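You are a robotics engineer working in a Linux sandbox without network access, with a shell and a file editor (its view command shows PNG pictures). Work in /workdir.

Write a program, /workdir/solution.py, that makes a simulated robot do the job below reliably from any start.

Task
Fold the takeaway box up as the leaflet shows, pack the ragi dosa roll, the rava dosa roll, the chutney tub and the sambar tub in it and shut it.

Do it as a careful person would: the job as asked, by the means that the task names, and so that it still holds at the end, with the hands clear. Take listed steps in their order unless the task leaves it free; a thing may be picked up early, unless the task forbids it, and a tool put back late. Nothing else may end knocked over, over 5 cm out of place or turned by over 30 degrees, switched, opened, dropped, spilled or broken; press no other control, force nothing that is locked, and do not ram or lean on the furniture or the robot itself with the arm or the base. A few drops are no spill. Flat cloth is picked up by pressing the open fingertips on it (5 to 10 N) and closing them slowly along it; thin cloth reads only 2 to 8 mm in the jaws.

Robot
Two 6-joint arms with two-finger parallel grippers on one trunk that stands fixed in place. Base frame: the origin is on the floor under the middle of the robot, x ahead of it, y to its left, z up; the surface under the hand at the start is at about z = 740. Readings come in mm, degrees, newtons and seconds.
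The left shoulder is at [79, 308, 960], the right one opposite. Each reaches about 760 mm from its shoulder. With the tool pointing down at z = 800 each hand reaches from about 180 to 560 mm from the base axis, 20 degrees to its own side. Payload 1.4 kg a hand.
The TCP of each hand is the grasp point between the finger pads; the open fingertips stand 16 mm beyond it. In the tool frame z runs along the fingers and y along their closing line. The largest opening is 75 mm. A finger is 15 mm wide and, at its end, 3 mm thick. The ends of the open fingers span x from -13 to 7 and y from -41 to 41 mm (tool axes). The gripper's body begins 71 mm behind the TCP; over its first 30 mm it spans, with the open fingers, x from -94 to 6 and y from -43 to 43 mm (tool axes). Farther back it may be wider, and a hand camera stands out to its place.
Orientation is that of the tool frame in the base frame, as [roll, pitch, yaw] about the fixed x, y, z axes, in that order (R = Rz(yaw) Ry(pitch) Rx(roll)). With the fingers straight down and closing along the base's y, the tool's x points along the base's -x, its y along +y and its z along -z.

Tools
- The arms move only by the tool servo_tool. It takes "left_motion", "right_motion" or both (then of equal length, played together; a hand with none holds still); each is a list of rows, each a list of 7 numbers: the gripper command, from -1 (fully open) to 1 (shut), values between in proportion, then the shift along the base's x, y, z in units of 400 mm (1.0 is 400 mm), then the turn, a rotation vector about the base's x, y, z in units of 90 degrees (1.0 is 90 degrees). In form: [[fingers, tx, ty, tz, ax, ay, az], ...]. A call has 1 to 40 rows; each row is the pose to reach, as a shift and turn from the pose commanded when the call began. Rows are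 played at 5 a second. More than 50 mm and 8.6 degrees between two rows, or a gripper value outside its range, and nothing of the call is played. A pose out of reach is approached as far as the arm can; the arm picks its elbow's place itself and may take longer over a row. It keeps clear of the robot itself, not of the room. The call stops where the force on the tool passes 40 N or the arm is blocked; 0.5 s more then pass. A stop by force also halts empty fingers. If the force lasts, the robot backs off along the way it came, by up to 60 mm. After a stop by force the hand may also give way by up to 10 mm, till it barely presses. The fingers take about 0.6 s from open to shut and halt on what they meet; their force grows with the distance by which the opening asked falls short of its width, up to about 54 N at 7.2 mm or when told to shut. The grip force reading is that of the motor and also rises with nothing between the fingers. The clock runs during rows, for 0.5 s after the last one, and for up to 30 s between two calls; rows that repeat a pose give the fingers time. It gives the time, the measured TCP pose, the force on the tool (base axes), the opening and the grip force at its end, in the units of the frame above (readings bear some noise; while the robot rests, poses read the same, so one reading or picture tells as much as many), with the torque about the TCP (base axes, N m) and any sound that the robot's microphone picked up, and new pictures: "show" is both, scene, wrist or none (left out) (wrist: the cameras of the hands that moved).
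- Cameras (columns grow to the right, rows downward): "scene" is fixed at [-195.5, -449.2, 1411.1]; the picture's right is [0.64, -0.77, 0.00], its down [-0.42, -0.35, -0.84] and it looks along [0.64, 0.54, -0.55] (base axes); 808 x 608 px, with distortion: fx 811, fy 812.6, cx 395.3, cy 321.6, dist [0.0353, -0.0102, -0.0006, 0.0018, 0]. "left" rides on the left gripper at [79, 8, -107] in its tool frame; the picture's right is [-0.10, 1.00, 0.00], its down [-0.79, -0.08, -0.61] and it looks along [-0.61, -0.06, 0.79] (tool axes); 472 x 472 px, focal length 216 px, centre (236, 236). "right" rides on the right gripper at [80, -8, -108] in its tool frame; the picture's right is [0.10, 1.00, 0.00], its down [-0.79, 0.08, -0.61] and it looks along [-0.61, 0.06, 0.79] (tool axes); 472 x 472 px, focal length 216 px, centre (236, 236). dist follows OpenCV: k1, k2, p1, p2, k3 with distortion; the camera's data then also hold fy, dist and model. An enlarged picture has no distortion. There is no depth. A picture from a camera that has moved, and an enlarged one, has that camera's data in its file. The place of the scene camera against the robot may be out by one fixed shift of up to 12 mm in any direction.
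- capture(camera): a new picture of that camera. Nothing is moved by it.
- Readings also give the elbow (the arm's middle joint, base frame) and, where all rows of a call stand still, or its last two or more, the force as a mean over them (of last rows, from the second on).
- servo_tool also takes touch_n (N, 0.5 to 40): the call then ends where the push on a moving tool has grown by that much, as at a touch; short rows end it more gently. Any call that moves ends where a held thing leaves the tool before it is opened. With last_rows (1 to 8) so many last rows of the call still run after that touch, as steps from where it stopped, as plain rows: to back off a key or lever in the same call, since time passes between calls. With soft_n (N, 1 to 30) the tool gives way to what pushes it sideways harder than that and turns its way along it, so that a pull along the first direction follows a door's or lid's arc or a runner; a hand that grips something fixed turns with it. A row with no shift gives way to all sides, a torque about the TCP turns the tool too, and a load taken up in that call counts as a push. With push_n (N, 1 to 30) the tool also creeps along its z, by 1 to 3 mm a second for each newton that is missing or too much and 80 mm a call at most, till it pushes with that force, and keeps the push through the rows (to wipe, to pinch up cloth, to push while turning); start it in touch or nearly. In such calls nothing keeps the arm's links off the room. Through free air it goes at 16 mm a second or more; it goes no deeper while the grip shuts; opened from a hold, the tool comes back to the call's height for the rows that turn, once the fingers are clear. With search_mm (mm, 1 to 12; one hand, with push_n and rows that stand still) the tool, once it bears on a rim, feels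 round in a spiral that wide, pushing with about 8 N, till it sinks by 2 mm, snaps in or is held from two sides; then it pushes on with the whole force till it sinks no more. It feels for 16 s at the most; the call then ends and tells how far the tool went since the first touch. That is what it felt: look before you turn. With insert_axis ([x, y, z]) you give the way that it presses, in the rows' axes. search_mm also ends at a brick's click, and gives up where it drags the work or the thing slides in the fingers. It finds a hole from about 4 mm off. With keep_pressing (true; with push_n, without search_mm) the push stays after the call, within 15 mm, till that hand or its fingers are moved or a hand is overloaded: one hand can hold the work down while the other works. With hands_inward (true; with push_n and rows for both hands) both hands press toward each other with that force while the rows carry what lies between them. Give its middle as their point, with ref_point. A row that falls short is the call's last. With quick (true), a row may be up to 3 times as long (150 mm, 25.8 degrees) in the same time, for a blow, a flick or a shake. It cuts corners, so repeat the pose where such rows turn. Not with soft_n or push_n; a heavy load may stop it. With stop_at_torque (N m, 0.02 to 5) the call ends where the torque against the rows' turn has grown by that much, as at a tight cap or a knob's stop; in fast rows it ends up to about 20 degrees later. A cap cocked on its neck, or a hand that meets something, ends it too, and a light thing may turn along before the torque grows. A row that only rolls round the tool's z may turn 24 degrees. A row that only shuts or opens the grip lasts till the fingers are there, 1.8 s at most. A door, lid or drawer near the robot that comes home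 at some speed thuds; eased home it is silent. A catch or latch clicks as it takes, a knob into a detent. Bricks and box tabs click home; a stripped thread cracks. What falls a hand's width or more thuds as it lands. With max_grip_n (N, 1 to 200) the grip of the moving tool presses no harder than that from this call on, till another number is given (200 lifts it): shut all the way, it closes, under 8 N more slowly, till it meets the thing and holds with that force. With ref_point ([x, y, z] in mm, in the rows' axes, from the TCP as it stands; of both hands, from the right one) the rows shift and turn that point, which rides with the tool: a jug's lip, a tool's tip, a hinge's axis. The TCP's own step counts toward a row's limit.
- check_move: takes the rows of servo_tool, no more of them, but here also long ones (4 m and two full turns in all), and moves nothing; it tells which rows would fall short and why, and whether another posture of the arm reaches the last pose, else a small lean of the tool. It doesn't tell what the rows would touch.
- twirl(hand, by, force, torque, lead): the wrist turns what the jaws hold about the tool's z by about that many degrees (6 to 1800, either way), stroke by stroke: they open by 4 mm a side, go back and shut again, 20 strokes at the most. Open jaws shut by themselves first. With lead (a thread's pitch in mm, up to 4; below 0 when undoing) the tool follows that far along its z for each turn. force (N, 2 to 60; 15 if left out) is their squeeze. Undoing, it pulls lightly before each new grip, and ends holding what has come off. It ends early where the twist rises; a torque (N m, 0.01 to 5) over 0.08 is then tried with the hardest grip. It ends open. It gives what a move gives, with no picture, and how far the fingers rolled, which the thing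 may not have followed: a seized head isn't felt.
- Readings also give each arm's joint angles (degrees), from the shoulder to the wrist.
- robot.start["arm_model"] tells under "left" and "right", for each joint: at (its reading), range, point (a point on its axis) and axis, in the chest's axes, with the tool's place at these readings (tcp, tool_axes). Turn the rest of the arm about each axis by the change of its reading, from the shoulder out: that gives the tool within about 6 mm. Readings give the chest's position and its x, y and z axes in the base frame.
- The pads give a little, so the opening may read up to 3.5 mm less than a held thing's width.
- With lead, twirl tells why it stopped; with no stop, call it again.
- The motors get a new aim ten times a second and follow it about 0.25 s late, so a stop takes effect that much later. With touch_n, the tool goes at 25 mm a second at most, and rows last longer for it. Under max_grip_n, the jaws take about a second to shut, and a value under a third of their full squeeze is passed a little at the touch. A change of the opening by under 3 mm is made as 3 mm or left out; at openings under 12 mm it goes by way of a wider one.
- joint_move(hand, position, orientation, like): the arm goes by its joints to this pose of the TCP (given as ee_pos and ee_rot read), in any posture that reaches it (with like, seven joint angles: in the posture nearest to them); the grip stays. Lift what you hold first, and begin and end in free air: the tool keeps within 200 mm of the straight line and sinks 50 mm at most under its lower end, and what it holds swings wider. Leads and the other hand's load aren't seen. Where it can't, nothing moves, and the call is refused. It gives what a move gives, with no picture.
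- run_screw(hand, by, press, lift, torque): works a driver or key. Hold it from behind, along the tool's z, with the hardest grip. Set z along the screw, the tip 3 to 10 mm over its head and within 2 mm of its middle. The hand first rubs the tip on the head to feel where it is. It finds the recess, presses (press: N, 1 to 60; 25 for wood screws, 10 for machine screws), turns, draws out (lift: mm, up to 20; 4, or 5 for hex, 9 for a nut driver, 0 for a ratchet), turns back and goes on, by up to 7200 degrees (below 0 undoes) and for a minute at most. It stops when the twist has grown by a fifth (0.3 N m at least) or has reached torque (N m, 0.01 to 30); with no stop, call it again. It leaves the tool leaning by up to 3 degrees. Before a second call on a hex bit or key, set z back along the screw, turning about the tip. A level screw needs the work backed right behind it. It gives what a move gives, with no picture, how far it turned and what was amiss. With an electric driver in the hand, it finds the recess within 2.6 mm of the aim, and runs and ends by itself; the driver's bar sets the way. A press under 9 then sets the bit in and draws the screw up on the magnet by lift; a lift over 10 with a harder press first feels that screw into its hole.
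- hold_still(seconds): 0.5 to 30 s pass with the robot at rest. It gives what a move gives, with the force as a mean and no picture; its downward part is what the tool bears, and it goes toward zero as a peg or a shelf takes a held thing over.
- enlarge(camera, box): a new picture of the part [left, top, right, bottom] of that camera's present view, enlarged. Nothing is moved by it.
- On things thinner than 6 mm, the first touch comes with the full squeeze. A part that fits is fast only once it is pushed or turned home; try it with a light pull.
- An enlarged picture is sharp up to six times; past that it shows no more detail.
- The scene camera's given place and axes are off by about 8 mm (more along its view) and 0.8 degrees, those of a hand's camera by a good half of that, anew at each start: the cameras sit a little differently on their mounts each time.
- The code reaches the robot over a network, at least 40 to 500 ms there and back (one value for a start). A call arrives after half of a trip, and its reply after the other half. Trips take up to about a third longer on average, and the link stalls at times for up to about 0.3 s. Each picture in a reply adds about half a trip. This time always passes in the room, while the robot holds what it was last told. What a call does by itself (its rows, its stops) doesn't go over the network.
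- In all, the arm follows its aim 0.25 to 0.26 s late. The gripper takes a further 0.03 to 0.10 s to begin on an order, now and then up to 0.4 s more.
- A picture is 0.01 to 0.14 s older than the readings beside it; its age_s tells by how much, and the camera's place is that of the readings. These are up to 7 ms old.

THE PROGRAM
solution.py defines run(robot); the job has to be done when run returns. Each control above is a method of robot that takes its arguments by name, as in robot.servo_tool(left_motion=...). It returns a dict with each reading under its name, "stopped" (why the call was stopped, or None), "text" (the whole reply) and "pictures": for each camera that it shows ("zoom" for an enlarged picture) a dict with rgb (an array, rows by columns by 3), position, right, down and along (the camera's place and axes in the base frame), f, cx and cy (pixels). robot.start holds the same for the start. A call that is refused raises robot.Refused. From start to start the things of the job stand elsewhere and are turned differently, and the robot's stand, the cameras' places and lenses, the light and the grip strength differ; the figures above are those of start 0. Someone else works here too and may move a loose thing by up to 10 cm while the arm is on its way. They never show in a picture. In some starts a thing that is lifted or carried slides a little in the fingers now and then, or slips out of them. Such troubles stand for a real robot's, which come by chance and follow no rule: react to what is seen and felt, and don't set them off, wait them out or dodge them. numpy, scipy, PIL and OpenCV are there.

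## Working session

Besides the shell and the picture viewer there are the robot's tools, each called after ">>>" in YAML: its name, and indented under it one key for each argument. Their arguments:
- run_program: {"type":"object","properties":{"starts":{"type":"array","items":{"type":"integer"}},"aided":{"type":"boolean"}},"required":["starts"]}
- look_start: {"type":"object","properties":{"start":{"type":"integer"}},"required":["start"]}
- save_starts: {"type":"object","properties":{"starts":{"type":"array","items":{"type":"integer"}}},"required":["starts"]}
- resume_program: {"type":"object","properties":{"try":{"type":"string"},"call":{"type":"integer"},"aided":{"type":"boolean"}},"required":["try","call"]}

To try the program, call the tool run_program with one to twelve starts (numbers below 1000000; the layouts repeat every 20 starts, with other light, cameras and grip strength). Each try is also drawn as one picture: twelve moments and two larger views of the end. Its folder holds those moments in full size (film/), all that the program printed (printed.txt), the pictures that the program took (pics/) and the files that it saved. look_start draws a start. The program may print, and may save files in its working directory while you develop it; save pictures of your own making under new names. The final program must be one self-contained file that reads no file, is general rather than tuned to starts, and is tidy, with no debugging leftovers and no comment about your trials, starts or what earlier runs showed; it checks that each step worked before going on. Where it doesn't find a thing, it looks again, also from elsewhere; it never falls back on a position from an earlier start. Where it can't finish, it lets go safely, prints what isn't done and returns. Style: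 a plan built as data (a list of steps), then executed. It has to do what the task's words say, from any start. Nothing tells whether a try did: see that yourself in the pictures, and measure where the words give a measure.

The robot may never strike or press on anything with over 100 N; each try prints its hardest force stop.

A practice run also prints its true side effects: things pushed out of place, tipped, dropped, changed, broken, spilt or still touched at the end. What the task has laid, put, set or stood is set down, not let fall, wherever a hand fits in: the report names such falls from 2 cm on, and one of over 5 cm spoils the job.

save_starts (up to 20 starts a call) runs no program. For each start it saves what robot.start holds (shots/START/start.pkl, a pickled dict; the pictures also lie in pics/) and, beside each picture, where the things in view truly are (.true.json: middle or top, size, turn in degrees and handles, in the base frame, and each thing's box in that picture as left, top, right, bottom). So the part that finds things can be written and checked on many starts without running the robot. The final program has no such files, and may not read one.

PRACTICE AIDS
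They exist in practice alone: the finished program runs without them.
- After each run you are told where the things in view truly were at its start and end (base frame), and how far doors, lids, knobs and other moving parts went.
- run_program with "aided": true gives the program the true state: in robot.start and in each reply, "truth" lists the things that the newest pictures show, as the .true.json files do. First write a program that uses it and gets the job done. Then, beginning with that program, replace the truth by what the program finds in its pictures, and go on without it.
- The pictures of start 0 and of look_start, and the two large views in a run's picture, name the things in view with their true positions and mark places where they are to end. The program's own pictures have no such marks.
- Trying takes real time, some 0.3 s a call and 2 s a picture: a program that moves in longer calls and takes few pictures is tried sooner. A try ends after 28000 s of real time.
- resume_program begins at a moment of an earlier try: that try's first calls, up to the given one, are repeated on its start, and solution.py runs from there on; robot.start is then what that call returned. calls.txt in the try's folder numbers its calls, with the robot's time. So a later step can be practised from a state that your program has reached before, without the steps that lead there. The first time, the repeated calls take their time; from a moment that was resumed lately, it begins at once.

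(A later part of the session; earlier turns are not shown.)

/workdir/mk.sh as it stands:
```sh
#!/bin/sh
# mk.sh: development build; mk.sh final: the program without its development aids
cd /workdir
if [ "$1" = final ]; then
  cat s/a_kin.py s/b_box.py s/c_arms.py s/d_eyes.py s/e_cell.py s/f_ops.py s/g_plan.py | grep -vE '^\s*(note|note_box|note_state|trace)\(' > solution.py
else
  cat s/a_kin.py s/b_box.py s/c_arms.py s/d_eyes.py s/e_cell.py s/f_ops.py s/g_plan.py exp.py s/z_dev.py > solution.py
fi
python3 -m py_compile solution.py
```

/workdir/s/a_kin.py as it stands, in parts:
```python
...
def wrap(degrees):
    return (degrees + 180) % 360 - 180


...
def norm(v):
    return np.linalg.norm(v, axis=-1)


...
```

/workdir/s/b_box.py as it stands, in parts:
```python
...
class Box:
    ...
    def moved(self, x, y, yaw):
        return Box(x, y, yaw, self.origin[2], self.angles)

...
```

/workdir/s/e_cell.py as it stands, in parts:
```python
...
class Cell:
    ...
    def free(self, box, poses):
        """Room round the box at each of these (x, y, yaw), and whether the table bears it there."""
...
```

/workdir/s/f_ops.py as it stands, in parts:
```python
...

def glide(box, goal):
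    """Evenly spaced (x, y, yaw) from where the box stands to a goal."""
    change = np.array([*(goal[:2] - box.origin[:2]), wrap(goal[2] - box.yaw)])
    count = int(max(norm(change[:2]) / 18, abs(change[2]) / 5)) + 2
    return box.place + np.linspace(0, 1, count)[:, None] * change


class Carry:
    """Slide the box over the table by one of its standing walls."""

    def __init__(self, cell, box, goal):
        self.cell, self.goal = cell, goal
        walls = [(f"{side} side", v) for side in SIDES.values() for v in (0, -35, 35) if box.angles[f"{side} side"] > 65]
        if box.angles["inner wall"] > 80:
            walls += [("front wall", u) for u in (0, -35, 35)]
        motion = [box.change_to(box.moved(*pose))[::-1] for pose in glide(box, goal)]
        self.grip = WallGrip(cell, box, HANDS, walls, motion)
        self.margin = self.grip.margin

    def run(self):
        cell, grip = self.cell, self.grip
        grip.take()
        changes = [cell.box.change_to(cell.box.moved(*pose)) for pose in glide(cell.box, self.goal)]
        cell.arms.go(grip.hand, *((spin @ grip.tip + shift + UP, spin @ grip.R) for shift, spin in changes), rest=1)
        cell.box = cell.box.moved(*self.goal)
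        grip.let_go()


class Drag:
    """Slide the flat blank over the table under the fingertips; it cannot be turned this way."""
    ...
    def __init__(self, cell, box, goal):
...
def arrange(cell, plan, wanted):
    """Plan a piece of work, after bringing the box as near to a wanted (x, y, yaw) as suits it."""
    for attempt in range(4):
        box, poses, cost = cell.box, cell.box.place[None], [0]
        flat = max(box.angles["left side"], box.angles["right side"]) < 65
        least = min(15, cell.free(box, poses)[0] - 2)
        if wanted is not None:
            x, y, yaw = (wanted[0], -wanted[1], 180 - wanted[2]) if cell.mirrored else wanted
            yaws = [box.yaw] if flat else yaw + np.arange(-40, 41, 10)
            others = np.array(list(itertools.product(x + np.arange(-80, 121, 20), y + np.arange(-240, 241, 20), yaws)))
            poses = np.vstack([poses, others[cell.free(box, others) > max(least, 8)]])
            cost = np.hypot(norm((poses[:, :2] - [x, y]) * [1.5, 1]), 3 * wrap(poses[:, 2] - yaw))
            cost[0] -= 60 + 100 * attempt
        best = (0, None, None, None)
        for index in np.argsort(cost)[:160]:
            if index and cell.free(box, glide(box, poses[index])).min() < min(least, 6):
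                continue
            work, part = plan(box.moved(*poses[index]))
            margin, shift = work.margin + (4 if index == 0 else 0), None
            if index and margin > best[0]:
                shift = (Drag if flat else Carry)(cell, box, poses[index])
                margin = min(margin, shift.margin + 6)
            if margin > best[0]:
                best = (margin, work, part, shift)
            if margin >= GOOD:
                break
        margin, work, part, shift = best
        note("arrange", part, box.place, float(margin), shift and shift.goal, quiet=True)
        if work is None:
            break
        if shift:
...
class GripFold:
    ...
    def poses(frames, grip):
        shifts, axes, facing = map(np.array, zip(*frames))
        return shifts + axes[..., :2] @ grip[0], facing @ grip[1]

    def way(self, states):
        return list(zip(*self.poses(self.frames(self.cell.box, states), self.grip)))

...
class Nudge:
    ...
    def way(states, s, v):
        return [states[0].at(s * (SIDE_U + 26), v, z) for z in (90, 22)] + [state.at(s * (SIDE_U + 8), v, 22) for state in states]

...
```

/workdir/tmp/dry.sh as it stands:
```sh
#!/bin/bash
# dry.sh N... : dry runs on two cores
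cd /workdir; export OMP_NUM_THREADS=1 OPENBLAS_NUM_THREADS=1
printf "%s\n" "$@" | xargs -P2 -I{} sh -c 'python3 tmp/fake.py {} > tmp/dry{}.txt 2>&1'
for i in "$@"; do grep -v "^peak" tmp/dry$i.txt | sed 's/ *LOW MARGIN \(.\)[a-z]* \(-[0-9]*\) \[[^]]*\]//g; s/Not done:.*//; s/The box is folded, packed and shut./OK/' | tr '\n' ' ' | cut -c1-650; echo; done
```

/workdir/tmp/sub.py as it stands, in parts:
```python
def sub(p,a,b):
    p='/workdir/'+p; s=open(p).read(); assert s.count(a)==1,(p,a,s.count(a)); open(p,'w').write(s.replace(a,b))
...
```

```bash
cd /workdir; cat tmp/sub.py; python3 - <<'E'
import sys; sys.path.insert(0,'tmp')
from sub import *
sub('s/f_ops.py','''def glide(box, goal):
    """Evenly spaced (x, y, yaw) from where the box stands to a goal."""
    change = np.array([*(goal[:2] - box.origin[:2]), wrap(goal[2] - box.yaw)])
    count = int(max(norm(change[:2]) / 18, abs(change[2]) / 5)) + 2
    return box.place + np.linspace(0, 1, count)[:, None] * change
''','''def glide(box, goal, lags=(1, 1, 1)):
    """Poses (x, y, yaw) from where the box stands to a goal; what has a greater lag changes later on the way."""
    change = np.array([*(goal[:2] - box.origin[:2]), wrap(goal[2] - box.yaw)])
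    count = int(max(norm(change[:2]) / 18, abs(change[2]) / 5) * max(lags) ** 0.5) + 2
    return box.place + np.linspace(0, 1, count)[:, None] ** lags * change


def way_round(cell, box, goal, least, straight):
    """The lags of a glide that leaves the box so much room, or None."""
    for lags in [(1, 1, 1)] + [(4, 1, 4), (1, 1, 4), (4, 1, 1), (4, 4, 1), (1, 4, 1), (1, 4, 4)] * (not straight):
        if cell.free(box, glide(box, goal, lags)).min() >= least:
            return lags
    return None
''')
sub('s/f_ops.py','''    def __init__(self, cell, box, goal):
        self.cell, self.goal = cell, goal
        walls''','''    def __init__(self, cell, box, goal, lags):
        self.cell, self.goal, self.lags = cell, goal, lags
        walls''')
sub('s/f_ops.py','for pose in glide(box, goal)]\n        self.grip','for pose in glide(box, goal, lags)]\n        self.grip')
sub('s/f_ops.py','for pose in glide(cell.box, self.goal)]','for pose in glide(cell.box, self.goal, self.lags)]')
sub('s/f_ops.py','''        for index in np.argsort(cost)[:160]:
            if index and cell.free(box, glide(box, poses[index])).min() < min(least, 6):
                continue
            work, part = plan(box.moved(*poses[index]))
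            margin, shift = work.margin + (4 if index == 0 else 0), None
            if index and margin > best[0]:
                shift = (Drag if flat else Carry)(cell, box, poses[index])
                margin = min(margin, shift.margin + 6)
''','''        for rank, index in enumerate(np.argsort(cost)[:500]):
            if rank > 160 and best[0] > 5:
                break
            work, part = plan(box.moved(*poses[index]))
            margin, shift = work.margin + (4 if index == 0 else 0), None
            if index and margin > best[0]:
                lags = way_round(cell, box, poses[index], min(least, 6), flat)
                if lags is None:
                    continue
                shift = Drag(cell, box, poses[index]) if flat else Carry(cell, box, poses[index], lags)
                margin = min(margin, shift.margin + 6)
''')
sub('s/f_ops.py','yaw + np.arange(-40, 41, 10)','yaw + np.arange(-50, 51, 10)')
E
./mk.sh; tmp/dry.sh 0 6
```

```text
def sub(p,a,b):
    p='/workdir/'+p; s=open(p).read(); assert s.count(a)==1,(p,a,s.count(a)); open(p,'w').write(s.replace(a,b))
def between(p,a,b,new):
    p='/workdir/'+p; s=open(p).read(); assert s.count(a)==1,(p,a,s.count(a)); i=s.index(a); j=s.index(b,i) if b else len(s); open(p,'w').write(s[:i]+new+s[j:])
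== 0 (no leaflet)ls 18 ->350,120,159 | ls 24 |rs 22 ->390,40,150 | rfe 39 | lbe 19 | lbe 33 | lfe 24 ->350,40,160 |rbe 14 ->470,80,130 | rbe 28 ->390,40,150 | rbe 21 | fw 15 ->350,20,160 | bw 16 ->370,200,170 | llw 17 ->365,0,280 | rlw 17 ->365,40,260 | lf 31 | rdr 25 | rdr 28 | ct 42 | st 30 | l 21 | l 15 | OK    calls 433 cpu 33 

== 6 (no leaflet)ls 18 |rs 24 ->390,120,150 | rfe 44 | lbe 18 | lbe 18 | lfe 16 ->370,140,160 | lfe 31 | rbe 29 ->390,200,190 | rbe 23 ->430,60,210 | fw 24 ->450,40,210 | bw 20 ->390,200,180 | rlw 17 ->365,0,260 | llw 17 ->365,-40,280 | lf 21 | rdr 25 | rdr 28 | ct 44 | st 30 | l 24 ->375,0,262 | l 22 | OK    calls 433 cpu 60 
```

```bash
cd /workdir; (nohup sh -c 'for i in $(seq 1 400); do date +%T; free -m | sed -n 2p; ps -eo pcpu,rss,args --sort=-pcpu | head -4 | cut -c1-110; ls -d runs/072* 2>/dev/null | tr "\n" " "; echo; sleep 60; done' > tmp/monitor.txt 2>&1 &)
```

```text
(no output)
```

>>> run_program:
  starts: [0,5,8,10,6,15,12,17]
  aided: true

```text
start 0: the program ran to its end; ended at 852 s after 442 calls; force stops 0; side effects: none; picture: runs/072_start0/film.png
truly, at the start (base frame, mm): takeaway box middle [418.0, 252.0, 741.0], turned 159.0 degrees; ragi dosa roll middle [458.0, -244.0, 756.0], turned 6.0 degrees; takeaway box inside top [417.0, 251.0, 743.0], turned 159.0 degrees; rava dosa roll middle [518.0, -239.0, 756.0], turned 3.0 degrees; chutney tub middle [290.0, 537.0, 754.0], turned 5.0 degrees; sambar tub middle [439.0, 530.0, 754.0], turned 143.0 degrees; takeaway box right front ear middle [353.0, 410.0, 741.0], turned to -0.0 degrees (shut 90.0, open 0.0); takeaway box right side middle [308.0, 296.0, 741.0], turned to 0.0 degrees (shut 90.0, open 0.0); takeaway box wall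 top middle [474.0, 395.0, 741.0], turned to -0.0 degrees (shut 90.0, open 0.0); takeaway box front wall middle [463.0, 367.0, 741.0], turned to -0.0 degrees (shut 90.0, open 0.0); takeaway box inner wall middle [485.0, 422.0, 741.0], turned to -0.0 degrees (shut 90.0, open 0.0); steel dosa platter middle [488.0, -241.0, 744.0], turned 4.0 degrees; takeaway box left front ear middle [573.0, 323.0, 741.0], turned to -0.0 degrees (shut 90.0, open 0.0); takeaway box right back ear middle [263.0, 182.0, 741.0], turned to 0.0 degrees (shut 90.0, open 0.0); takeaway box lid flap middle [288.0, -78.0, 741.0], turned to 0.0 degrees (shut 90.0, open 0.0); takeaway box left side middle [528.0, 209.0, 741.0], turned to 0.0 degrees (shut 90.0, open 0.0)
truly, at the end (base frame, mm): takeaway box middle [317.0, 87.0, 741.0], turned 170.0 degrees; ragi dosa roll middle [458.0, -244.0, 756.0], turned 6.0 degrees; takeaway box inside top [316.0, 85.0, 743.0], turned 170.0 degrees; rava dosa roll middle [518.0, -239.0, 756.0], turned 3.0 degrees; chutney tub middle [290.0, 537.0, 754.0], turned 5.0 degrees; sambar tub middle [439.0, 530.0, 754.0], turned 143.0 degrees; takeaway box lid flap middle [255.0, -263.0, 742.0], turned to 0.0 degrees (shut 90.0, open 0.0); takeaway box inner wall middle [348.0, 267.0, 743.0], turned to 1.1 degrees (shut 90.0, open 0.0); takeaway box wall top middle [343.0, 238.0, 742.0], turned to 1.2 degrees (shut 90.0, open 0.0); takeaway box right front ear middle [271.0, 190.0, 769.0], turned to 89.2 degrees (shut 90.0, open 0.0); takeaway box front wall middle [338.0, 208.0, 742.0], turned to 0.4 degrees (shut 90.0, open 0.0); takeaway box left lid wing middle [381.0, -173.0, 742.0], turned to 0.1 degrees (shut 90.0, open 0.0); takeaway box left front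 ear middle [395.0, 169.0, 768.0], turned to 86.9 degrees (shut 90.0, open 0.0); steel dosa platter middle [488.0, -241.0, 744.0], turned 4.0 degrees; takeaway box lid middle [275.0, -151.0, 741.0], turned to -0.0 degrees (shut 90.0, open 0.0); takeaway box right side middle [226.0, 103.0, 768.0], turned to 88.9 degrees (shut 90.0, open 0.0)
truly, parts that move: takeaway box right front ear turns from 90 (shut) to 0 (open) degrees: -0 at the start, -75.7 to 161.5 on the way, 89.2 at the end; takeaway box right side turns from 90 (shut) to 0 (open) degrees: 0 at the start, 0 to 161.3 on the way, 88.9 at the end; takeaway box wall top turns from 90 (shut) to 0 (open) degrees: -0 at the start, -0.1 to 2 on the way, 1.2 at the end; takeaway box front wall turns from 90 (shut) to 0 (open) degrees: -0 at the start, -0 to 4.7 on the way, 0.4 at the end; takeaway box inner wall turns from 90 (shut) to 0 (open) degrees: -0 at the start, -0 to 1.7 on the way, 1.1 at the end; takeaway box left front ear turns from 90 (shut) to 0 (open) degrees: -0 at the start, -78.8 to 154.7 on the way, 86.9 at the end; takeaway box right back ear turns from 90 (shut) to 0 (open) degrees: 0 at the start, -78.9 to 161.4 on the way, 88.9 at the end; takeaway box lid flap turns from 90 (shut) to 0 (open) degrees: 0 at the start, 0 to 0 on the way, 0 at the end
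149s rs 90 (89) | 221s ls 89 (89) | 280s rfe 88 (90) | 334s lbe 74 (74) | 381s lbe 78 (78) | 449s lbe 92 (92) | 496s lfe 8 (5) | 552s lfe 85 (87) | 619s rbe 45 (45) | 690s rbe 90 (89) | front wall: the box is not where it was
756s fw -2 (0) | front wall: the box is not where it was
804s fw -1 (0) | front wall: the box is not where it was
852s fw -2 (0) | Stopped, as it did not come out as it should. Not done: roll the front wall over the ears; raise the back wall and the lid; fold the lid's wings; fold the lid's flap; pack the ragi dosa roll; pack the rava dosa roll; pack the chutney tub; pack the sambar tub; lower the lid, wings inside; shut the lid, flap inside

start 5: the program ran to its end; ended at 1676 s after 730 calls; force stops 0; side effects: none; picture: runs/072_start5/film.png
truly, at the start (base frame, mm): takeaway box middle [407.0, 28.0, 741.0], turned 161.0 degrees; ragi dosa roll middle [550.0, -489.0, 756.0], turned -71.0 degrees; takeaway box inside top [406.0, 26.0, 743.0], turned 161.0 degrees; rava dosa roll middle [568.0, -547.0, 756.0], turned -74.0 degrees; chutney tub middle [325.0, 354.0, 754.0], turned 168.0 degrees; sambar tub middle [636.0, 238.0, 754.0], turned 30.0 degrees; takeaway box lid middle [328.0, -200.0, 741.0], turned to 0.0 degrees (shut 90.0, open 0.0); takeaway box lid flap middle [290.0, -308.0, 741.0], turned to 0.0 degrees (shut 90.0, open 0.0); takeaway box left lid wing middle [428.0, -239.0, 741.0], turned to 0.0 degrees (shut 90.0, open 0.0); takeaway box right lid wing middle [224.0, -168.0, 741.0], turned to 0.0 degrees (shut 90.0, open 0.0); takeaway box back wall middle [366.0, -89.0, 741.0], turned to -0.0 degrees (shut 90.0, open 0.0); takeaway box left back ear middle [478.0, -127.0, 742.0], turned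 to 0.0 degrees (shut 90.0, open 0.0); takeaway box right back ear middle [255.0, -50.0, 742.0], turned to 0.0 degrees (shut 90.0, open 0.0); takeaway box right front ear middle [335.0, 182.0, 741.0], turned to 0.0 degrees (shut 90.0, open 0.0); takeaway box left side middle [518.0, -11.0, 741.0], turned to -0.0 degrees (shut 90.0, open 0.0); takeaway box right side middle [295.0, 66.0, 741.0], turned to -0.0 degrees (shut 90.0, open 0.0)
truly, at the end (base frame, mm): takeaway box middle [393.0, 7.0, 741.0], turned -100.0 degrees; ragi dosa roll middle [383.0, -49.0, 755.0], turned -100.0 degrees; takeaway box inside top [395.0, 7.0, 743.0], turned -100.0 degrees; rava dosa roll middle [385.0, -4.0, 755.0], turned -100.0 degrees; chutney tub middle [440.0, 42.0, 757.0], turned 129.0 degrees; sambar tub middle [372.0, 58.0, 757.0], turned -61.0 degrees; steel dosa platter middle [559.0, -518.0, 744.0], turned -73.0 degrees; takeaway box right side middle [378.0, -84.0, 768.0], turned to 89.1 degrees (shut 90.0, open 0.0); takeaway box left side middle [409.0, 97.0, 768.0], turned to 90.4 degrees (shut 90.0, open 0.0); takeaway box wall top middle [301.0, 23.0, 795.0], turned to 88.1 degrees (shut 90.0, open 0.0); takeaway box right back ear middle [475.0, -71.0, 768.0], turned to 89.6 degrees (shut 90.0, open 0.0); takeaway box right lid wing middle [577.0, -118.0, 831.0], turned to 76.3 degrees (shut 90.0, open 0.0); takeaway box front wall middle [298.0, 23.0, 768.0], turned to 89.5 degrees (shut 90.0, open 0.0); takeaway box inner wall middle [305.0, 22.0, 769.0], turned to 91.1 degrees (shut 90.0, open 0.0); takeaway box left back ear middle [498.0, 52.0, 768.0], turned to 86.1 degrees (shut 90.0, open 0.0)
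truly, parts that move: takeaway box lid turns from 90 (shut) to 0 (open) degrees: 0 at the start, -1.6 to 82.3 on the way, 35.9 at the end; takeaway box lid flap turns from 90 (shut) to 0 (open) degrees: 0 at the start, -20.2 to 120.1 on the way, 66.7 at the end; takeaway box left lid wing turns from 90 (shut) to 0 (open) degrees: 0 at the start, 0 to 135 on the way, 75.1 at the end; takeaway box right lid wing turns from 90 (shut) to 0 (open) degrees: 0 at the start, -0.2 to 135.4 on the way, 76.3 at the end; takeaway box back wall turns from 90 (shut) to 0 (open) degrees: -0 at the start, -3.1 to 90.5 on the way, 8.9 at the end; takeaway box left back ear turns from 90 (shut) to 0 (open) degrees: 0 at the start, -78.1 to 154.3 on the way, 86.1 at the end; takeaway box right back ear turns from 90 (shut) to 0 (open) degrees: 0 at the start, -78.4 to 162.6 on the way, 89.6 at the end; takeaway box right front ear turns from 90 (shut) to 0 (open) degrees: 0 at the start, -76.2 to 163.3 on the way, 89.6 at the end
140s rs 93 (92) | 246s ls 91 (91) | 328s lfe 84 (88) | 393s lbe 87 (86) | 448s rbe 33 (32) | 506s rbe 92 (90) | 562s rfe 19 (20) | 622s rfe 90 (91) | 744s fw 86 (90) | 832s bw 46 (46) | 914s llw 40 (40) | 975s rlw 37 (42) | 1056s llw 76 (75) | 1138s rlw 77 (76) | 1198s lf 57 (56) | 1257s lf 68 (67) | 1309s rdr -9 | 1364s rdr -5 | 1418s ct -3 | 1472s st -4 | 1522s l 18 (36) | 1573s l 17 (36) | 1624s l 17 (36) | 1676s l 19 (36) | Stopped, as it did not come out as it should. Not done: lower the lid, wings inside; shut the lid, flap inside

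start 8: the program ran to its end; ended at 1605 s after 814 calls; force stops 0; side effects: none; picture: runs/072_start8/film.png
truly, at the start (base frame, mm): takeaway box middle [393.0, 65.0, 741.0], turned 16.0 degrees; ragi dosa roll middle [433.0, -387.0, 756.0], turned 12.0 degrees; takeaway box inside top [393.0, 67.0, 743.0], turned 16.0 degrees; rava dosa roll middle [492.0, -377.0, 756.0], turned 9.0 degrees; chutney tub middle [346.0, 513.0, 754.0], turned -39.0 degrees; sambar tub middle [551.0, 339.0, 754.0], turned -77.0 degrees; takeaway box lid flap middle [294.0, 406.0, 741.0], turned to 0.0 degrees (shut 90.0, open 0.0); steel dosa platter middle [463.0, -382.0, 744.0], turned 10.0 degrees; takeaway box right lid wing middle [429.0, 331.0, 741.0], turned to 0.0 degrees (shut 90.0, open 0.0); takeaway box lid middle [326.0, 297.0, 741.0], turned to 0.0 degrees (shut 90.0, open 0.0); takeaway box left lid wing middle [221.0, 270.0, 741.0], turned to 0.0 degrees (shut 90.0, open 0.0); takeaway box back wall middle [359.0, 184.0, 741.0], turned to -0.0 degrees (shut 90.0, open 0.0); takeaway box right back ear middle [472.0, 216.0, 741.0], turned to 0.0 degrees (shut 90.0, open 0.0)
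truly, at the end (base frame, mm): takeaway box middle [316.0, 16.0, 741.0], turned -63.0 degrees; ragi dosa roll middle [344.0, -32.0, 755.0], turned -63.0 degrees; takeaway box inside top [318.0, 17.0, 743.0], turned -63.0 degrees; rava dosa roll middle [329.0, 10.0, 755.0], turned -64.0 degrees; chutney tub middle [329.0, 73.0, 757.0], turned -62.0 degrees; sambar tub middle [267.0, 45.0, 757.0], turned -80.0 degrees; steel dosa platter middle [463.0, -382.0, 744.0], turned 10.0 degrees; takeaway box left lid wing middle [476.0, 202.0, 801.0], turned to 70.0 degrees (shut 90.0, open 0.0); takeaway box left back ear middle [372.0, 114.0, 768.0], turned to 88.4 degrees (shut 90.0, open 0.0); takeaway box left side middle [275.0, 98.0, 768.0], turned to 90.0 degrees (shut 90.0, open 0.0); takeaway box right side middle [358.0, -66.0, 768.0], turned to 89.7 degrees (shut 90.0, open 0.0); takeaway box lid middle [524.0, 121.0, 782.0], turned to 26.0 degrees (shut 90.0, open 0.0); takeaway box back wall middle [427.0, 72.0, 741.0], turned to 0.0 degrees (shut 90.0, open 0.0); takeaway box lid flap middle [595.0, 157.0, 844.0], turned to 68.9 degrees (shut 90.0, open 0.0); takeaway box wall top middle [233.0, -26.0, 795.0], turned to 88.0 degrees (shut 90.0, open 0.0); takeaway box front wall middle [230.0, -27.0, 768.0], turned to 89.5 degrees (shut 90.0, open 0.0)
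truly, parts that move: takeaway box lid flap turns from 90 (shut) to 0 (open) degrees: 0 at the start, -35.2 to 124.6 on the way, 68.9 at the end; takeaway box right lid wing turns from 90 (shut) to 0 (open) degrees: 0 at the start, -0.2 to 147.2 on the way, 82.6 at the end; takeaway box lid turns from 90 (shut) to 0 (open) degrees: 0 at the start, -1.6 to 71 on the way, 26 at the end; takeaway box left lid wing turns from 90 (shut) to 0 (open) degrees: 0 at the start, 0 to 128.5 on the way, 70 at the end; takeaway box back wall turns from 90 (shut) to 0 (open) degrees: -0 at the start, -2.3 to 90.5 on the way, 0 at the end; takeaway box right back ear turns from 90 (shut) to 0 (open) degrees: 0 at the start, -76.8 to 156.3 on the way, 86 at the end; takeaway box left front ear turns from 90 (shut) to 0 (open) degrees: -0 at the start, -74.3 to 162.8 on the way, 89.6 at the end; takeaway box inner wall turns from 90 (shut) to 0 (open) degrees: -0 at the start, -0 to 110.8 on the way, 91.3 at the end
145s ls 91 (90) | 231s rs 88 (87) | 303s rbe 89 (87) | 361s rfe 85 (89) | 409s lbe 30 (32) | 460s lbe 90 (89) | 509s lfe 22 (22) | 560s lfe 91 (90) | 676s fw 83 (90) | 772s fw 88 (90) | 855s bw 47 (85) | 935s rlw 83 (83) | 1012s llw 71 (70) | 1082s lf 57 (56) | 1150s lf 70 (70) | 1202s rdr -7 | 1252s rdr -5 | 1300s ct -4 | 1349s st -1 | 1407s l 9 (26) | 1475s l 8 (22) | 1536s l 10 (28) | 1605s l 7 (26) | Stopped, as it did not come out as it should. Not done: lower the lid, wings inside; shut the lid, flap inside

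start 10: the program ran to its end; ended at 1799 s after 840 calls; force stops 0; side effects: none; picture: runs/072_start10/film.png
truly, at the start (base frame, mm): takeaway box middle [546.0, 139.0, 741.0], turned 147.0 degrees; ragi dosa roll middle [604.0, -279.0, 756.0], turned -106.0 degrees; takeaway box inside top [545.0, 138.0, 743.0], turned 147.0 degrees; rava dosa roll middle [586.0, -336.0, 756.0], turned -109.0 degrees; chutney tub middle [436.0, 447.0, 754.0], turned -157.0 degrees; sambar tub middle [661.0, 528.0, 754.0], turned -24.0 degrees; takeaway box right side middle [446.0, 203.0, 741.0], turned to 0.0 degrees (shut 90.0, open 0.0); takeaway box right back ear middle [380.0, 99.0, 741.0], turned to 0.0 degrees (shut 90.0, open 0.0); takeaway box right front ear middle [513.0, 306.0, 741.0], turned to -0.0 degrees (shut 90.0, open 0.0); takeaway box back wall middle [479.0, 35.0, 741.0], turned to -0.0 degrees (shut 90.0, open 0.0); takeaway box right lid wing middle [323.0, -9.0, 741.0], turned to 0.0 degrees (shut 90.0, open 0.0); takeaway box front wall middle [612.0, 243.0, 741.0], turned to -0.0 degrees (shut 90.0, open 0.0); takeaway box wall top middle [629.0, 268.0, 741.0], turned to -0.0 degrees (shut 90.0, open 0.0); steel dosa platter middle [595.0, -307.0, 744.0], turned -108.0 degrees; takeaway box inner wall middle [644.0, 293.0, 741.0], turned to -0.0 degrees (shut 90.0, open 0.0); takeaway box lid middle [416.0, -64.0, 741.0], turned to 0.0 degrees (shut 90.0, open 0.0)
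truly, at the end (base frame, mm): takeaway box middle [372.0, 1.0, 741.0], turned -98.0 degrees; ragi dosa roll middle [359.0, -55.0, 755.0], turned -100.0 degrees; takeaway box inside top [373.0, 1.0, 743.0], turned -98.0 degrees; rava dosa roll middle [365.0, -7.0, 755.0], turned -99.0 degrees; chutney tub middle [418.0, 41.0, 757.0], turned 166.0 degrees; sambar tub middle [353.0, 55.0, 757.0], turned -11.0 degrees; takeaway box right side middle [359.0, -90.0, 768.0], turned to 90.0 degrees (shut 90.0, open 0.0); takeaway box left side middle [384.0, 92.0, 768.0], turned to 89.6 degrees (shut 90.0, open 0.0); steel dosa platter middle [597.0, -308.0, 744.0], turned -108.0 degrees; takeaway box right back ear middle [456.0, -73.0, 768.0], turned to 89.7 degrees (shut 90.0, open 0.0); takeaway box wall top middle [279.0, 13.0, 795.0], turned to 88.9 degrees (shut 90.0, open 0.0); takeaway box front wall middle [276.0, 14.0, 768.0], turned to 89.5 degrees (shut 90.0, open 0.0); takeaway box inner wall middle [283.0, 13.0, 769.0], turned to 90.4 degrees (shut 90.0, open 0.0); takeaway box left back ear middle [473.0, 50.0, 768.0], turned to 87.9 degrees (shut 90.0, open 0.0); takeaway box right lid wing middle [584.0, -120.0, 802.0], turned to 78.3 degrees (shut 90.0, open 0.0)
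truly, parts that move: takeaway box right side turns from 90 (shut) to 0 (open) degrees: 0 at the start, 0 to 160.9 on the way, 90 at the end; takeaway box right back ear turns from 90 (shut) to 0 (open) degrees: 0 at the start, -77.6 to 162.5 on the way, 89.7 at the end; takeaway box right front ear turns from 90 (shut) to 0 (open) degrees: -0 at the start, -73 to 162.5 on the way, 89.6 at the end; takeaway box back wall turns from 90 (shut) to 0 (open) degrees: -0 at the start, -3 to 90.5 on the way, 0.9 at the end; takeaway box right lid wing turns from 90 (shut) to 0 (open) degrees: 0 at the start, -1.3 to 142.6 on the way, 78.3 at the end; takeaway box front wall turns from 90 (shut) to 0 (open) degrees: -0 at the start, -0 to 90.5 on the way, 89.5 at the end; takeaway box wall top turns from 90 (shut) to 0 (open) degrees: -0 at the start, -0 to 97.7 on the way, 88.9 at the end; takeaway box inner wall turns from 90 (shut) to 0 (open) degrees: -0 at the start, -0 to 109 on the way, 90.4 at the end
151s rs 90 (89) | left side: the finger rode over the wall's edge
228s ls 42 (15) | left side: the finger rode over the wall's edge
282s ls 43 (15) | 342s ls 17 (15) | 409s ls 90 (89) | 484s rs 95 (94) | 556s lfe 87 (88) | 614s lbe 88 (88) | 661s rfe 19 (20) | 714s rfe 86 (90) | 761s rbe 30 (30) | 812s rbe 89 (90) | 916s fw 87 (90) | 992s bw 47 (44) | 1076s rlw 79 (78) | 1168s llw 73 (70) | 1267s lf 56 (58) | 1326s lf 70 (68) | 1376s rdr -7 | 1423s rdr -8 | 1562s ct -1 | 1610s st -4 | 1659s l 5 (24) | 1713s l 6 (25) | lid: the box is not where it was
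1763s l 8 (25) | lid: the box is not where it was
1798s l 8 (25) | Stopped, as it did not come out as it should. Not done: lower the lid, wings inside; shut the lid, flap inside

start 6: the program ran to its end; ended at 1670 s after 800 calls; force stops 0; side effects: none; picture: runs/072_start6/film.png
truly, at the start (base frame, mm): takeaway box middle [321.0, 159.0, 741.0], turned 171.0 degrees; ragi dosa roll middle [362.0, -323.0, 756.0], turned 116.0 degrees; takeaway box inside top [321.0, 158.0, 743.0], turned 171.0 degrees; rava dosa roll middle [337.0, -268.0, 756.0], turned 113.0 degrees; chutney tub middle [481.0, 442.0, 754.0], turned -121.0 degrees; sambar tub middle [399.0, 592.0, 754.0], turned -62.0 degrees; takeaway box front wall middle [340.0, 281.0, 741.0], turned to -0.0 degrees (shut 90.0, open 0.0); takeaway box wall top middle [344.0, 311.0, 741.0], turned to -0.0 degrees (shut 90.0, open 0.0); takeaway box right front ear middle [223.0, 298.0, 741.0], turned to -0.0 degrees (shut 90.0, open 0.0); takeaway box inner wall middle [349.0, 340.0, 741.0], turned to -0.0 degrees (shut 90.0, open 0.0); takeaway box right side middle [205.0, 177.0, 741.0], turned to -0.0 degrees (shut 90.0, open 0.0); takeaway box left front ear middle [456.0, 263.0, 741.0], turned to -0.0 degrees (shut 90.0, open 0.0); steel dosa platter middle [350.0, -296.0, 744.0], turned 114.0 degrees; takeaway box left side middle [438.0, 142.0, 741.0], turned to 0.0 degrees (shut 90.0, open 0.0); takeaway box back wall middle [303.0, 38.0, 741.0], turned to -0.0 degrees (shut 90.0, open 0.0); takeaway box right back ear middle [186.0, 56.0, 741.0], turned to 0.0 degrees (shut 90.0, open 0.0)
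truly, at the end (base frame, mm): takeaway box middle [359.0, 10.0, 741.0], turned -101.0 degrees; sambar tub middle [339.0, 62.0, 757.0], turned -124.0 degrees; steel dosa platter middle [351.0, -297.0, 744.0], turned 113.0 degrees; takeaway box left lid wing middle [377.0, 96.0, 796.0], turned to 87.8 degrees (shut 90.0, open 0.0); takeaway box left side middle [376.0, 100.0, 768.0], turned to 89.5 degrees (shut 90.0, open 0.0); takeaway box right lid wing middle [344.0, -77.0, 796.0], turned to 87.7 degrees (shut 90.0, open 0.0); takeaway box right side middle [342.0, -80.0, 768.0], turned to 89.2 degrees (shut 90.0, open 0.0); takeaway box lid flap middle [269.0, 27.0, 819.0], turned to 66.7 degrees (shut 90.0, open 0.0); takeaway box wall top middle [267.0, 28.0, 794.0], turned to 90.8 degrees (shut 90.0, open 0.0); takeaway box front wall middle [264.0, 28.0, 768.0], turned to 89.5 degrees (shut 90.0, open 0.0); takeaway box inner wall middle [271.0, 27.0, 768.0], turned to 88.4 degrees (shut 90.0, open 0.0); takeaway box lid middle [369.0, 8.0, 816.0], turned to 79.8 degrees (shut 90.0, open 0.0); leaflet middle [685.0, 240.0, 873.0], turned -75.0 degrees; takeaway box back wall middle [455.0, -8.0, 768.0], turned to 86.7 degrees (shut 90.0, open 0.0)
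truly, parts that move: takeaway box front wall turns from 90 (shut) to 0 (open) degrees: -0 at the start, -0 to 90.5 on the way, 89.5 at the end; takeaway box wall top turns from 90 (shut) to 0 (open) degrees: -0 at the start, -0 to 97.6 on the way, 90.8 at the end; takeaway box right front ear turns from 90 (shut) to 0 (open) degrees: -0 at the start, -74 to 162.6 on the way, 89.6 at the end; takeaway box inner wall turns from 90 (shut) to 0 (open) degrees: -0 at the start, -0 to 112 on the way, 88.4 at the end; takeaway box right side turns from 90 (shut) to 0 (open) degrees: -0 at the start, -0 to 161.1 on the way, 89.2 at the end; takeaway box left front ear turns from 90 (shut) to 0 (open) degrees: -0 at the start, -78.9 to 157.2 on the way, 89.6 at the end; takeaway box left side turns from 90 (shut) to 0 (open) degrees: 0 at the start, 0 to 161.7 on the way, 89.5 at the end; takeaway box back wall turns from 90 (shut) to 0 (open) degrees: -0 at the start, -0.7 to 90.5 on the way, 86.7 at the end
122s ls 91 (90) | right side: the finger rode over the wall's edge
183s rs 0 (0) | 254s rs 90 (90) | 313s rfe 88 (90) | 367s lbe 75 (75) | 421s lbe 86 (86) | 494s lfe 8 (6) | 553s lfe 88 (89) | 627s rbe 25 (27) | 671s rbe 46 (46) | 740s rbe 89 (90) | 856s fw 84 (90) | 935s bw 44 (44) | 1014s llw 79 (79) | 1090s rlw 70 (69) | 1144s lf 67 (67) | 1184s rdr -2 | 1222s rdr -3 | 1264s ct -3 | 1307s st -2 | 1412s l 46 (31) | 1495s l 87 (63) | 1536s l 76 (79) | lid: the right hand fell short
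1555s l 76 (79) | 1596s l 76 (80) | lid: the right hand fell short
1614s l 77 (80) | lid: the right hand fell short
1633s l 77 (80) | lid: the right hand fell short
1652s l 77 (80) | lid: the right hand fell short
1670s l 77 (80) | Stopped, as it did not come out as it should. Not done: shut the lid, flap inside

start 15: the program ran to its end; ended at 1340 s after 710 calls; force stops 0; side effects: dosa box roll is still touched; picture: runs/072_start15/film.png
truly, at the start (base frame, mm): takeaway box middle [303.0, 106.0, 741.0], turned -169.0 degrees; ragi dosa roll middle [453.0, -520.0, 756.0], turned 41.0 degrees; takeaway box inside top [303.0, 104.0, 743.0], turned -169.0 degrees; rava dosa roll middle [500.0, -482.0, 756.0], turned 38.0 degrees; chutney tub middle [419.0, 357.0, 754.0], turned 10.0 degrees; sambar tub middle [637.0, 362.0, 754.0], turned -13.0 degrees; takeaway box left side middle [419.0, 129.0, 741.0], turned to 0.0 degrees (shut 90.0, open 0.0); takeaway box back wall middle [327.0, -15.0, 741.0], turned to -0.0 degrees (shut 90.0, open 0.0); takeaway box front wall middle [279.0, 227.0, 741.0], turned to -0.0 degrees (shut 90.0, open 0.0); takeaway box right side middle [187.0, 83.0, 741.0], turned to 0.0 degrees (shut 90.0, open 0.0); takeaway box left back ear middle [443.0, 9.0, 741.0], turned to 0.0 degrees (shut 90.0, open 0.0); takeaway box wall top middle [273.0, 256.0, 741.0], turned to -0.0 degrees (shut 90.0, open 0.0); takeaway box left front ear middle [394.0, 249.0, 741.0], turned to -0.0 degrees (shut 90.0, open 0.0); takeaway box right back ear middle [211.0, -37.0, 741.0], turned to 0.0 degrees (shut 90.0, open 0.0); takeaway box right front ear middle [163.0, 203.0, 741.0], turned to -0.0 degrees (shut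 90.0, open 0.0); takeaway box inner wall middle [267.0, 285.0, 741.0], turned to -0.0 degrees (shut 90.0, open 0.0)
truly, at the end (base frame, mm): takeaway box middle [286.0, -13.0, 741.0], turned -121.0 degrees; ragi dosa roll middle [262.0, -66.0, 755.0], turned 59.0 degrees; takeaway box inside top [287.0, -14.0, 743.0], turned -121.0 degrees; rava dosa roll middle [285.0, -23.0, 755.0], turned 59.0 degrees; chutney tub middle [345.0, 8.0, 757.0], turned -50.0 degrees; sambar tub middle [284.0, 45.0, 757.0], turned -121.0 degrees; takeaway box right lid wing middle [374.0, -172.0, 870.0], turned to 76.4 degrees (shut 90.0, open 0.0); steel dosa platter middle [477.0, -501.0, 744.0], turned 39.0 degrees; takeaway box right back ear middle [334.0, -115.0, 768.0], turned to 89.2 degrees (shut 90.0, open 0.0); takeaway box lid flap middle [453.0, -113.0, 959.0], turned to 67.2 degrees (shut 90.0, open 0.0); takeaway box lid middle [435.0, -102.0, 859.0], turned to 27.5 degrees (shut 90.0, open 0.0); takeaway box right side middle [239.0, -92.0, 768.0], turned to 89.8 degrees (shut 90.0, open 0.0); takeaway box left side middle [332.0, 66.0, 768.0], turned to 88.9 degrees (shut 90.0, open 0.0); takeaway box back wall middle [386.0, -73.0, 758.0], turned to 39.1 degrees (shut 90.0, open 0.0); takeaway box wall top middle [205.0, 34.0, 795.0], turned to 81.9 degrees (shut 90.0, open 0.0); takeaway box front wall middle [202.0, 36.0, 768.0], turned to 89.5 degrees (shut 90.0, open 0.0)
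truly, parts that move: takeaway box left side turns from 90 (shut) to 0 (open) degrees: 0 at the start, 0 to 161.4 on the way, 88.9 at the end; takeaway box back wall turns from 90 (shut) to 0 (open) degrees: -0 at the start, -0.5 to 90.5 on the way, 39.1 at the end; takeaway box front wall turns from 90 (shut) to 0 (open) degrees: -0 at the start, -0 to 90.5 on the way, 89.5 at the end; takeaway box right side turns from 90 (shut) to 0 (open) degrees: 0 at the start, 0 to 161.8 on the way, 89.8 at the end; takeaway box left back ear turns from 90 (shut) to 0 (open) degrees: 0 at the start, -78.9 to 157.1 on the way, 87 at the end; takeaway box wall top turns from 90 (shut) to 0 (open) degrees: -0 at the start, -0.1 to 97.3 on the way, 81.9 at the end; takeaway box left front ear turns from 90 (shut) to 0 (open) degrees: -0 at the start, -78.8 to 159.9 on the way, 89.6 at the end; takeaway box right back ear turns from 90 (shut) to 0 (open) degrees: 0 at the start, -78.9 to 162.4 on the way, 89.2 at the end
145s rs 88 (88) | 230s ls 87 (87) | 299s lfe 90 (89) | 345s rbe 25 (25) | 399s lbe 87 (87) | 448s rbe 89 (90) | 493s rfe 19 (19) | 544s rfe 89 (90) | 638s fw 87 (90) | 710s bw 45 (43) | 784s rlw 79 (78) | left lid wing: the right hand fell short
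827s llw -2 (0) | left lid wing: the right hand fell short
871s llw 1 (0) | 924s llw 74 (73) | 977s lf 72 (68) | 1015s rdr -2 | 1056s rdr -3 | chutney tub: the chutney tub is not where it was
1078s ct -1000 | 1119s ct -1 | 1158s st -1 | 1198s l 48 (28) | 1254s l 41 (25) | 1297s l 32 (22) | 1340s l 45 (28) | Stopped, as it did not come out as it should. Not done: lower the lid, wings inside; shut the lid, flap inside

start 12: the program ran to its end; ended at 1868 s after 806 calls; force stops 0; side effects: none; picture: runs/072_start12/film.png
truly, at the start (base frame, mm): takeaway box middle [393.0, 252.0, 741.0], turned 178.0 degrees; ragi dosa roll middle [677.0, -238.0, 756.0], turned -45.0 degrees; takeaway box inside top [393.0, 250.0, 743.0], turned 178.0 degrees; rava dosa roll middle [718.0, -282.0, 756.0], turned -48.0 degrees; chutney tub middle [636.0, 567.0, 754.0], turned 77.0 degrees; sambar tub middle [352.0, 560.0, 754.0], turned -38.0 degrees; takeaway box right lid wing middle [277.0, 11.0, 741.0], turned to 0.0 degrees (shut 90.0, open 0.0); takeaway box right front ear middle [279.0, 378.0, 741.0], turned to -0.0 degrees (shut 90.0, open 0.0); takeaway box front wall middle [397.0, 375.0, 741.0], turned to -0.0 degrees (shut 90.0, open 0.0); takeaway box wall top middle [398.0, 405.0, 741.0], turned to -0.0 degrees (shut 90.0, open 0.0); takeaway box inner wall middle [399.0, 434.0, 741.0], turned to -0.0 degrees (shut 90.0, open 0.0); takeaway box lid middle [385.0, 11.0, 741.0], turned to 0.0 degrees (shut 90.0, open 0.0); takeaway box lid flap middle [381.0, -103.0, 741.0], turned to 0.0 degrees (shut 90.0, open 0.0); takeaway box right side middle [275.0, 256.0, 741.0], turned to 0.0 degrees (shut 90.0, open 0.0); takeaway box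 right back ear middle [271.0, 133.0, 741.0], turned to 0.0 degrees (shut 90.0, open 0.0); takeaway box left front ear middle [515.0, 370.0, 741.0], turned to -0.0 degrees (shut 90.0, open 0.0)
truly, at the end (base frame, mm): takeaway box middle [353.0, 19.0, 741.0], turned -110.0 degrees; ragi dosa roll middle [332.0, -30.0, 755.0], turned -111.0 degrees; takeaway box inside top [355.0, 18.0, 743.0], turned -110.0 degrees; rava dosa roll middle [343.0, 10.0, 755.0], turned -111.0 degrees; chutney tub middle [408.0, 55.0, 757.0], turned -44.0 degrees; sambar tub middle [341.0, 70.0, 757.0], turned -109.0 degrees; takeaway box left side middle [385.0, 105.0, 768.0], turned to 90.3 degrees (shut 90.0, open 0.0); takeaway box right side middle [322.0, -67.0, 768.0], turned to 90.1 degrees (shut 90.0, open 0.0); takeaway box right lid wing middle [541.0, -149.0, 790.0], turned to 76.8 degrees (shut 90.0, open 0.0); takeaway box wall top middle [266.0, 51.0, 795.0], turned to 88.0 degrees (shut 90.0, open 0.0); takeaway box right back ear middle [419.0, -72.0, 768.0], turned to 89.5 degrees (shut 90.0, open 0.0); takeaway box front wall middle [263.0, 53.0, 768.0], turned to 89.5 degrees (shut 90.0, open 0.0); takeaway box inner wall middle [269.0, 50.0, 769.0], turned to 91.3 degrees (shut 90.0, open 0.0); takeaway box left back ear middle [464.0, 44.0, 768.0], turned to 86.5 degrees (shut 90.0, open 0.0); takeaway box back wall middle [469.0, -24.0, 741.0], turned to 0.0 degrees (shut 90.0, open 0.0); steel dosa platter middle [698.0, -260.0, 744.0], turned -47.0 degrees
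truly, parts that move: takeaway box right lid wing turns from 90 (shut) to 0 (open) degrees: 0 at the start, 0 to 139.5 on the way, 76.8 at the end; takeaway box right front ear turns from 90 (shut) to 0 (open) degrees: -0 at the start, -78.8 to 162.4 on the way, 89.6 at the end; takeaway box front wall turns from 90 (shut) to 0 (open) degrees: -0 at the start, -0 to 90.5 on the way, 89.5 at the end; takeaway box wall top turns from 90 (shut) to 0 (open) degrees: -0 at the start, -0 to 97.3 on the way, 88 at the end; takeaway box inner wall turns from 90 (shut) to 0 (open) degrees: -0 at the start, -0 to 110.3 on the way, 91.3 at the end; takeaway box lid turns from 90 (shut) to 0 (open) degrees: 0 at the start, -1.6 to 77.8 on the way, 17.7 at the end; takeaway box lid flap turns from 90 (shut) to 0 (open) degrees: 0 at the start, -28.4 to 126.8 on the way, 70.8 at the end; takeaway box right side turns from 90 (shut) to 0 (open) degrees: 0 at the start, 0 to 161.9 on the way, 90.1 at the end
right side: the finger slipped off the wall's edge
148s rs -1 (2) | 220s rs 90 (90) | 313s ls 89 (89) | 388s lbe 87 (87) | 449s lfe 84 (87) | 499s rfe 27 (26) | 552s rfe 90 (90) | 602s rbe 32 (33) | 654s rbe 91 (90) | front wall: the box is not where it was
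702s fw 1 (0) | 807s fw 86 (90) | 886s bw 46 (46) | 965s llw 72 (73) | 1046s rlw 78 (77) | 1103s lf 55 (56) | 1160s lf 72 (71) | 1211s rdr -8 | rava dosa roll: the rava dosa roll is not where it was
1314s rdr -1000 | 1364s rdr -8 | chutney tub: the left hand fell short
1420s ct -1000 | chutney tub: the left hand fell short
1476s ct -1000 | chutney tub: the left hand fell short
1532s ct -1000 | 1611s ct -9 | 1660s st -2 | 1708s l 7 (28) | 1762s l 7 (22) | 1815s l 6 (22) | 1868s l 7 (18) | Stopped, as it did not come out as it should. Not done: lower the lid, wings inside; shut the lid, flap inside

start 17: the program ran to its end; ended at 1715 s after 727 calls; force stops 0; side effects: none; picture: runs/072_start17/film.png
truly, at the start (base frame, mm): takeaway box middle [338.0, -127.0, 741.0], turned 20.0 degrees; ragi dosa roll middle [330.0, -481.0, 756.0], turned -19.0 degrees; takeaway box inside top [337.0, -126.0, 743.0], turned 20.0 degrees; rava dosa roll middle [386.0, -502.0, 756.0], turned -22.0 degrees; chutney tub middle [357.0, 353.0, 754.0], turned 21.0 degrees; sambar tub middle [540.0, 306.0, 754.0], turned 11.0 degrees; steel dosa platter middle [358.0, -492.0, 744.0], turned -21.0 degrees; takeaway box lid flap middle [219.0, 207.0, 741.0], turned to 0.0 degrees (shut 90.0, open 0.0); takeaway box left front ear middle [267.0, -282.0, 741.0], turned to -0.0 degrees (shut 90.0, open 0.0); takeaway box right lid wing middle [357.0, 139.0, 741.0], turned to 0.0 degrees (shut 90.0, open 0.0); takeaway box inner wall middle [399.0, -299.0, 741.0], turned to -0.0 degrees (shut 90.0, open 0.0); takeaway box wall top middle [389.0, -272.0, 741.0], turned to -0.0 degrees (shut 90.0, open 0.0); takeaway box lid middle [257.0, 100.0, 741.0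], turned to 0.0 degrees (shut 90.0, open 0.0); takeaway box front wall middle [379.0, -244.0, 741.0], turned to -0.0 degrees (shut 90.0, open 0.0); takeaway box left lid wing middle [154.0, 67.0, 741.0], turned to 0.0 degrees (shut 90.0, open 0.0)
truly, at the end (base frame, mm): takeaway box middle [381.0, -40.0, 741.0], turned -79.0 degrees; ragi dosa roll middle [396.0, -95.0, 755.0], turned -79.0 degrees; takeaway box inside top [382.0, -39.0, 743.0], turned -79.0 degrees; rava dosa roll middle [387.0, -50.0, 755.0], turned -80.0 degrees; chutney tub middle [411.0, 12.0, 757.0], turned 3.0 degrees; sambar tub middle [343.0, -1.0, 757.0], turned -8.0 degrees; steel dosa platter middle [358.0, -492.0, 744.0], turned -21.0 degrees; takeaway box right front ear middle [301.0, -119.0, 769.0], turned to 89.6 degrees (shut 90.0, open 0.0); takeaway box right side middle [398.0, -130.0, 768.0], turned to 88.9 degrees (shut 90.0, open 0.0); takeaway box wall top middle [289.0, -57.0, 795.0], turned to 84.2 degrees (shut 90.0, open 0.0); takeaway box front wall middle [286.0, -58.0, 768.0], turned to 89.5 degrees (shut 90.0, open 0.0); takeaway box inner wall middle [293.0, -57.0, 769.0], turned to 95.0 degrees (shut 90.0, open 0.0); takeaway box left side middle [363.0, 50.0, 768.0], turned to 89.9 degrees (shut 90.0, open 0.0); takeaway box right back ear middle [488.0, -83.0, 769.0], turned to 81.8 degrees (shut 90.0, open 0.0); takeaway box left lid wing middle [569.0, 89.0, 828.0], turned to 77.4 degrees (shut 90.0, open 0.0); takeaway box left back ear middle [461.0, 39.0, 768.0], turned to 90.0 degrees (shut 90.0, open 0.0)
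truly, parts that move: takeaway box lid flap turns from 90 (shut) to 0 (open) degrees: 0 at the start, -28.3 to 118.4 on the way, 65.9 at the end; takeaway box left front ear turns from 90 (shut) to 0 (open) degrees: -0 at the start, -77.4 to 162.4 on the way, 89.6 at the end; takeaway box right lid wing turns from 90 (shut) to 0 (open) degrees: 0 at the start, -3 to 137.6 on the way, 76.3 at the end; takeaway box inner wall turns from 90 (shut) to 0 (open) degrees: -0 at the start, -0 to 111 on the way, 95 at the end; takeaway box wall top turns from 90 (shut) to 0 (open) degrees: -0 at the start, -0.1 to 98.2 on the way, 84.2 at the end; takeaway box lid turns from 90 (shut) to 0 (open) degrees: 0 at the start, -1.6 to 79 on the way, 28.3 at the end; takeaway box front wall turns from 90 (shut) to 0 (open) degrees: -0 at the start, -0 to 90.5 on the way, 89.5 at the end; takeaway box left lid wing turns from 90 (shut) to 0 (open) degrees: 0 at the start, 0 to 137 on the way, 77.4 at the end
left side: the finger slipped off the wall's edge
162s ls 5 (4) | 248s ls 94 (92) | 357s rs 93 (92) | 421s rbe 83 (82) | 486s lfe 87 (91) | 552s rfe 85 (88) | 626s lbe 29 (30) | 686s lbe 91 (91) | 808s fw 88 (90) | 879s bw 47 (46) | 969s rlw 77 (76) | 1054s llw 56 (55) | 1150s llw 77 (77) | 1213s lf 60 (56) | 1278s lf 68 (66) | 1333s rdr -6 | 1387s rdr -2 | 1442s ct -3 | 1498s st -1 | 1550s l 21 (27) | 1604s l 19 (28) | 1660s l 19 (28) | 1715s l 19 (28) | Stopped, as it did not come out as it should. Not done: lower the lid, wings inside; shut the lid, flap inside
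```

```bash
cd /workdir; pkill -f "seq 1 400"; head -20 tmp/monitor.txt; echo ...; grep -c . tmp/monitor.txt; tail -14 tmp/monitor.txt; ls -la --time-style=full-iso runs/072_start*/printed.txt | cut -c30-
```

```text
23:52:30
Mem:            3984         330        3593          13         283        3653
%CPU   RSS COMMAND
 0.2 13792 /process_api --firecracker-init --addr 0.0.0.0:2024 --max-ws-buffer-size 32768 --block-local-connec
 0.1     0 [kdamond.0]

23:53:30
Mem:            3984         868        3026          13         313        3116
%CPU   RSS COMMAND
runs/072_start10 runs/072_start12 runs/072_start15 runs/072_start17 runs/072_start5 runs/072_start6 runs/072_start8 
23:54:30
Mem:            3984        1637        2230          13         340        2347
%CPU   RSS COMMAND
...
202
00:19:30
Mem:            3984         471        3540          13         194        3513
%CPU   RSS COMMAND
 0.4     0 [kdamond.0]
runs/072_start0 runs/072_start10 runs/072_start12 runs/072_start15 runs/072_start17 runs/072_start5 runs/072_start6 runs/072_start8 
00:20:30
Mem:            3984         353        3651          13         207        3631
%CPU   RSS COMMAND
 0.4     0 [kdamond.0]
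runs/072_start0 runs/072_start10 runs/072_start12 runs/072_start15 runs/072_start17 runs/072_start5 runs/072_start6 runs/072_start8 
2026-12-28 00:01:50.311421647 +0000 runs/072_start0/printed.txt
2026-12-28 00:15:22.467455903 +0000 runs/072_start10/printed.txt
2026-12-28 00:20:22.123468542 +0000 runs/072_start12/printed.txt
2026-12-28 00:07:34.987436185 +0000 runs/072_start15/printed.txt
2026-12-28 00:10:04.219442479 +0000 runs/072_start17/printed.txt
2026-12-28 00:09:44.615441653 +0000 runs/072_start5/printed.txt
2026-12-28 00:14:16.363453115 +0000 runs/072_start6/printed.txt
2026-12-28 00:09:51.487441942 +0000 runs/072_start8/printed.txt
```

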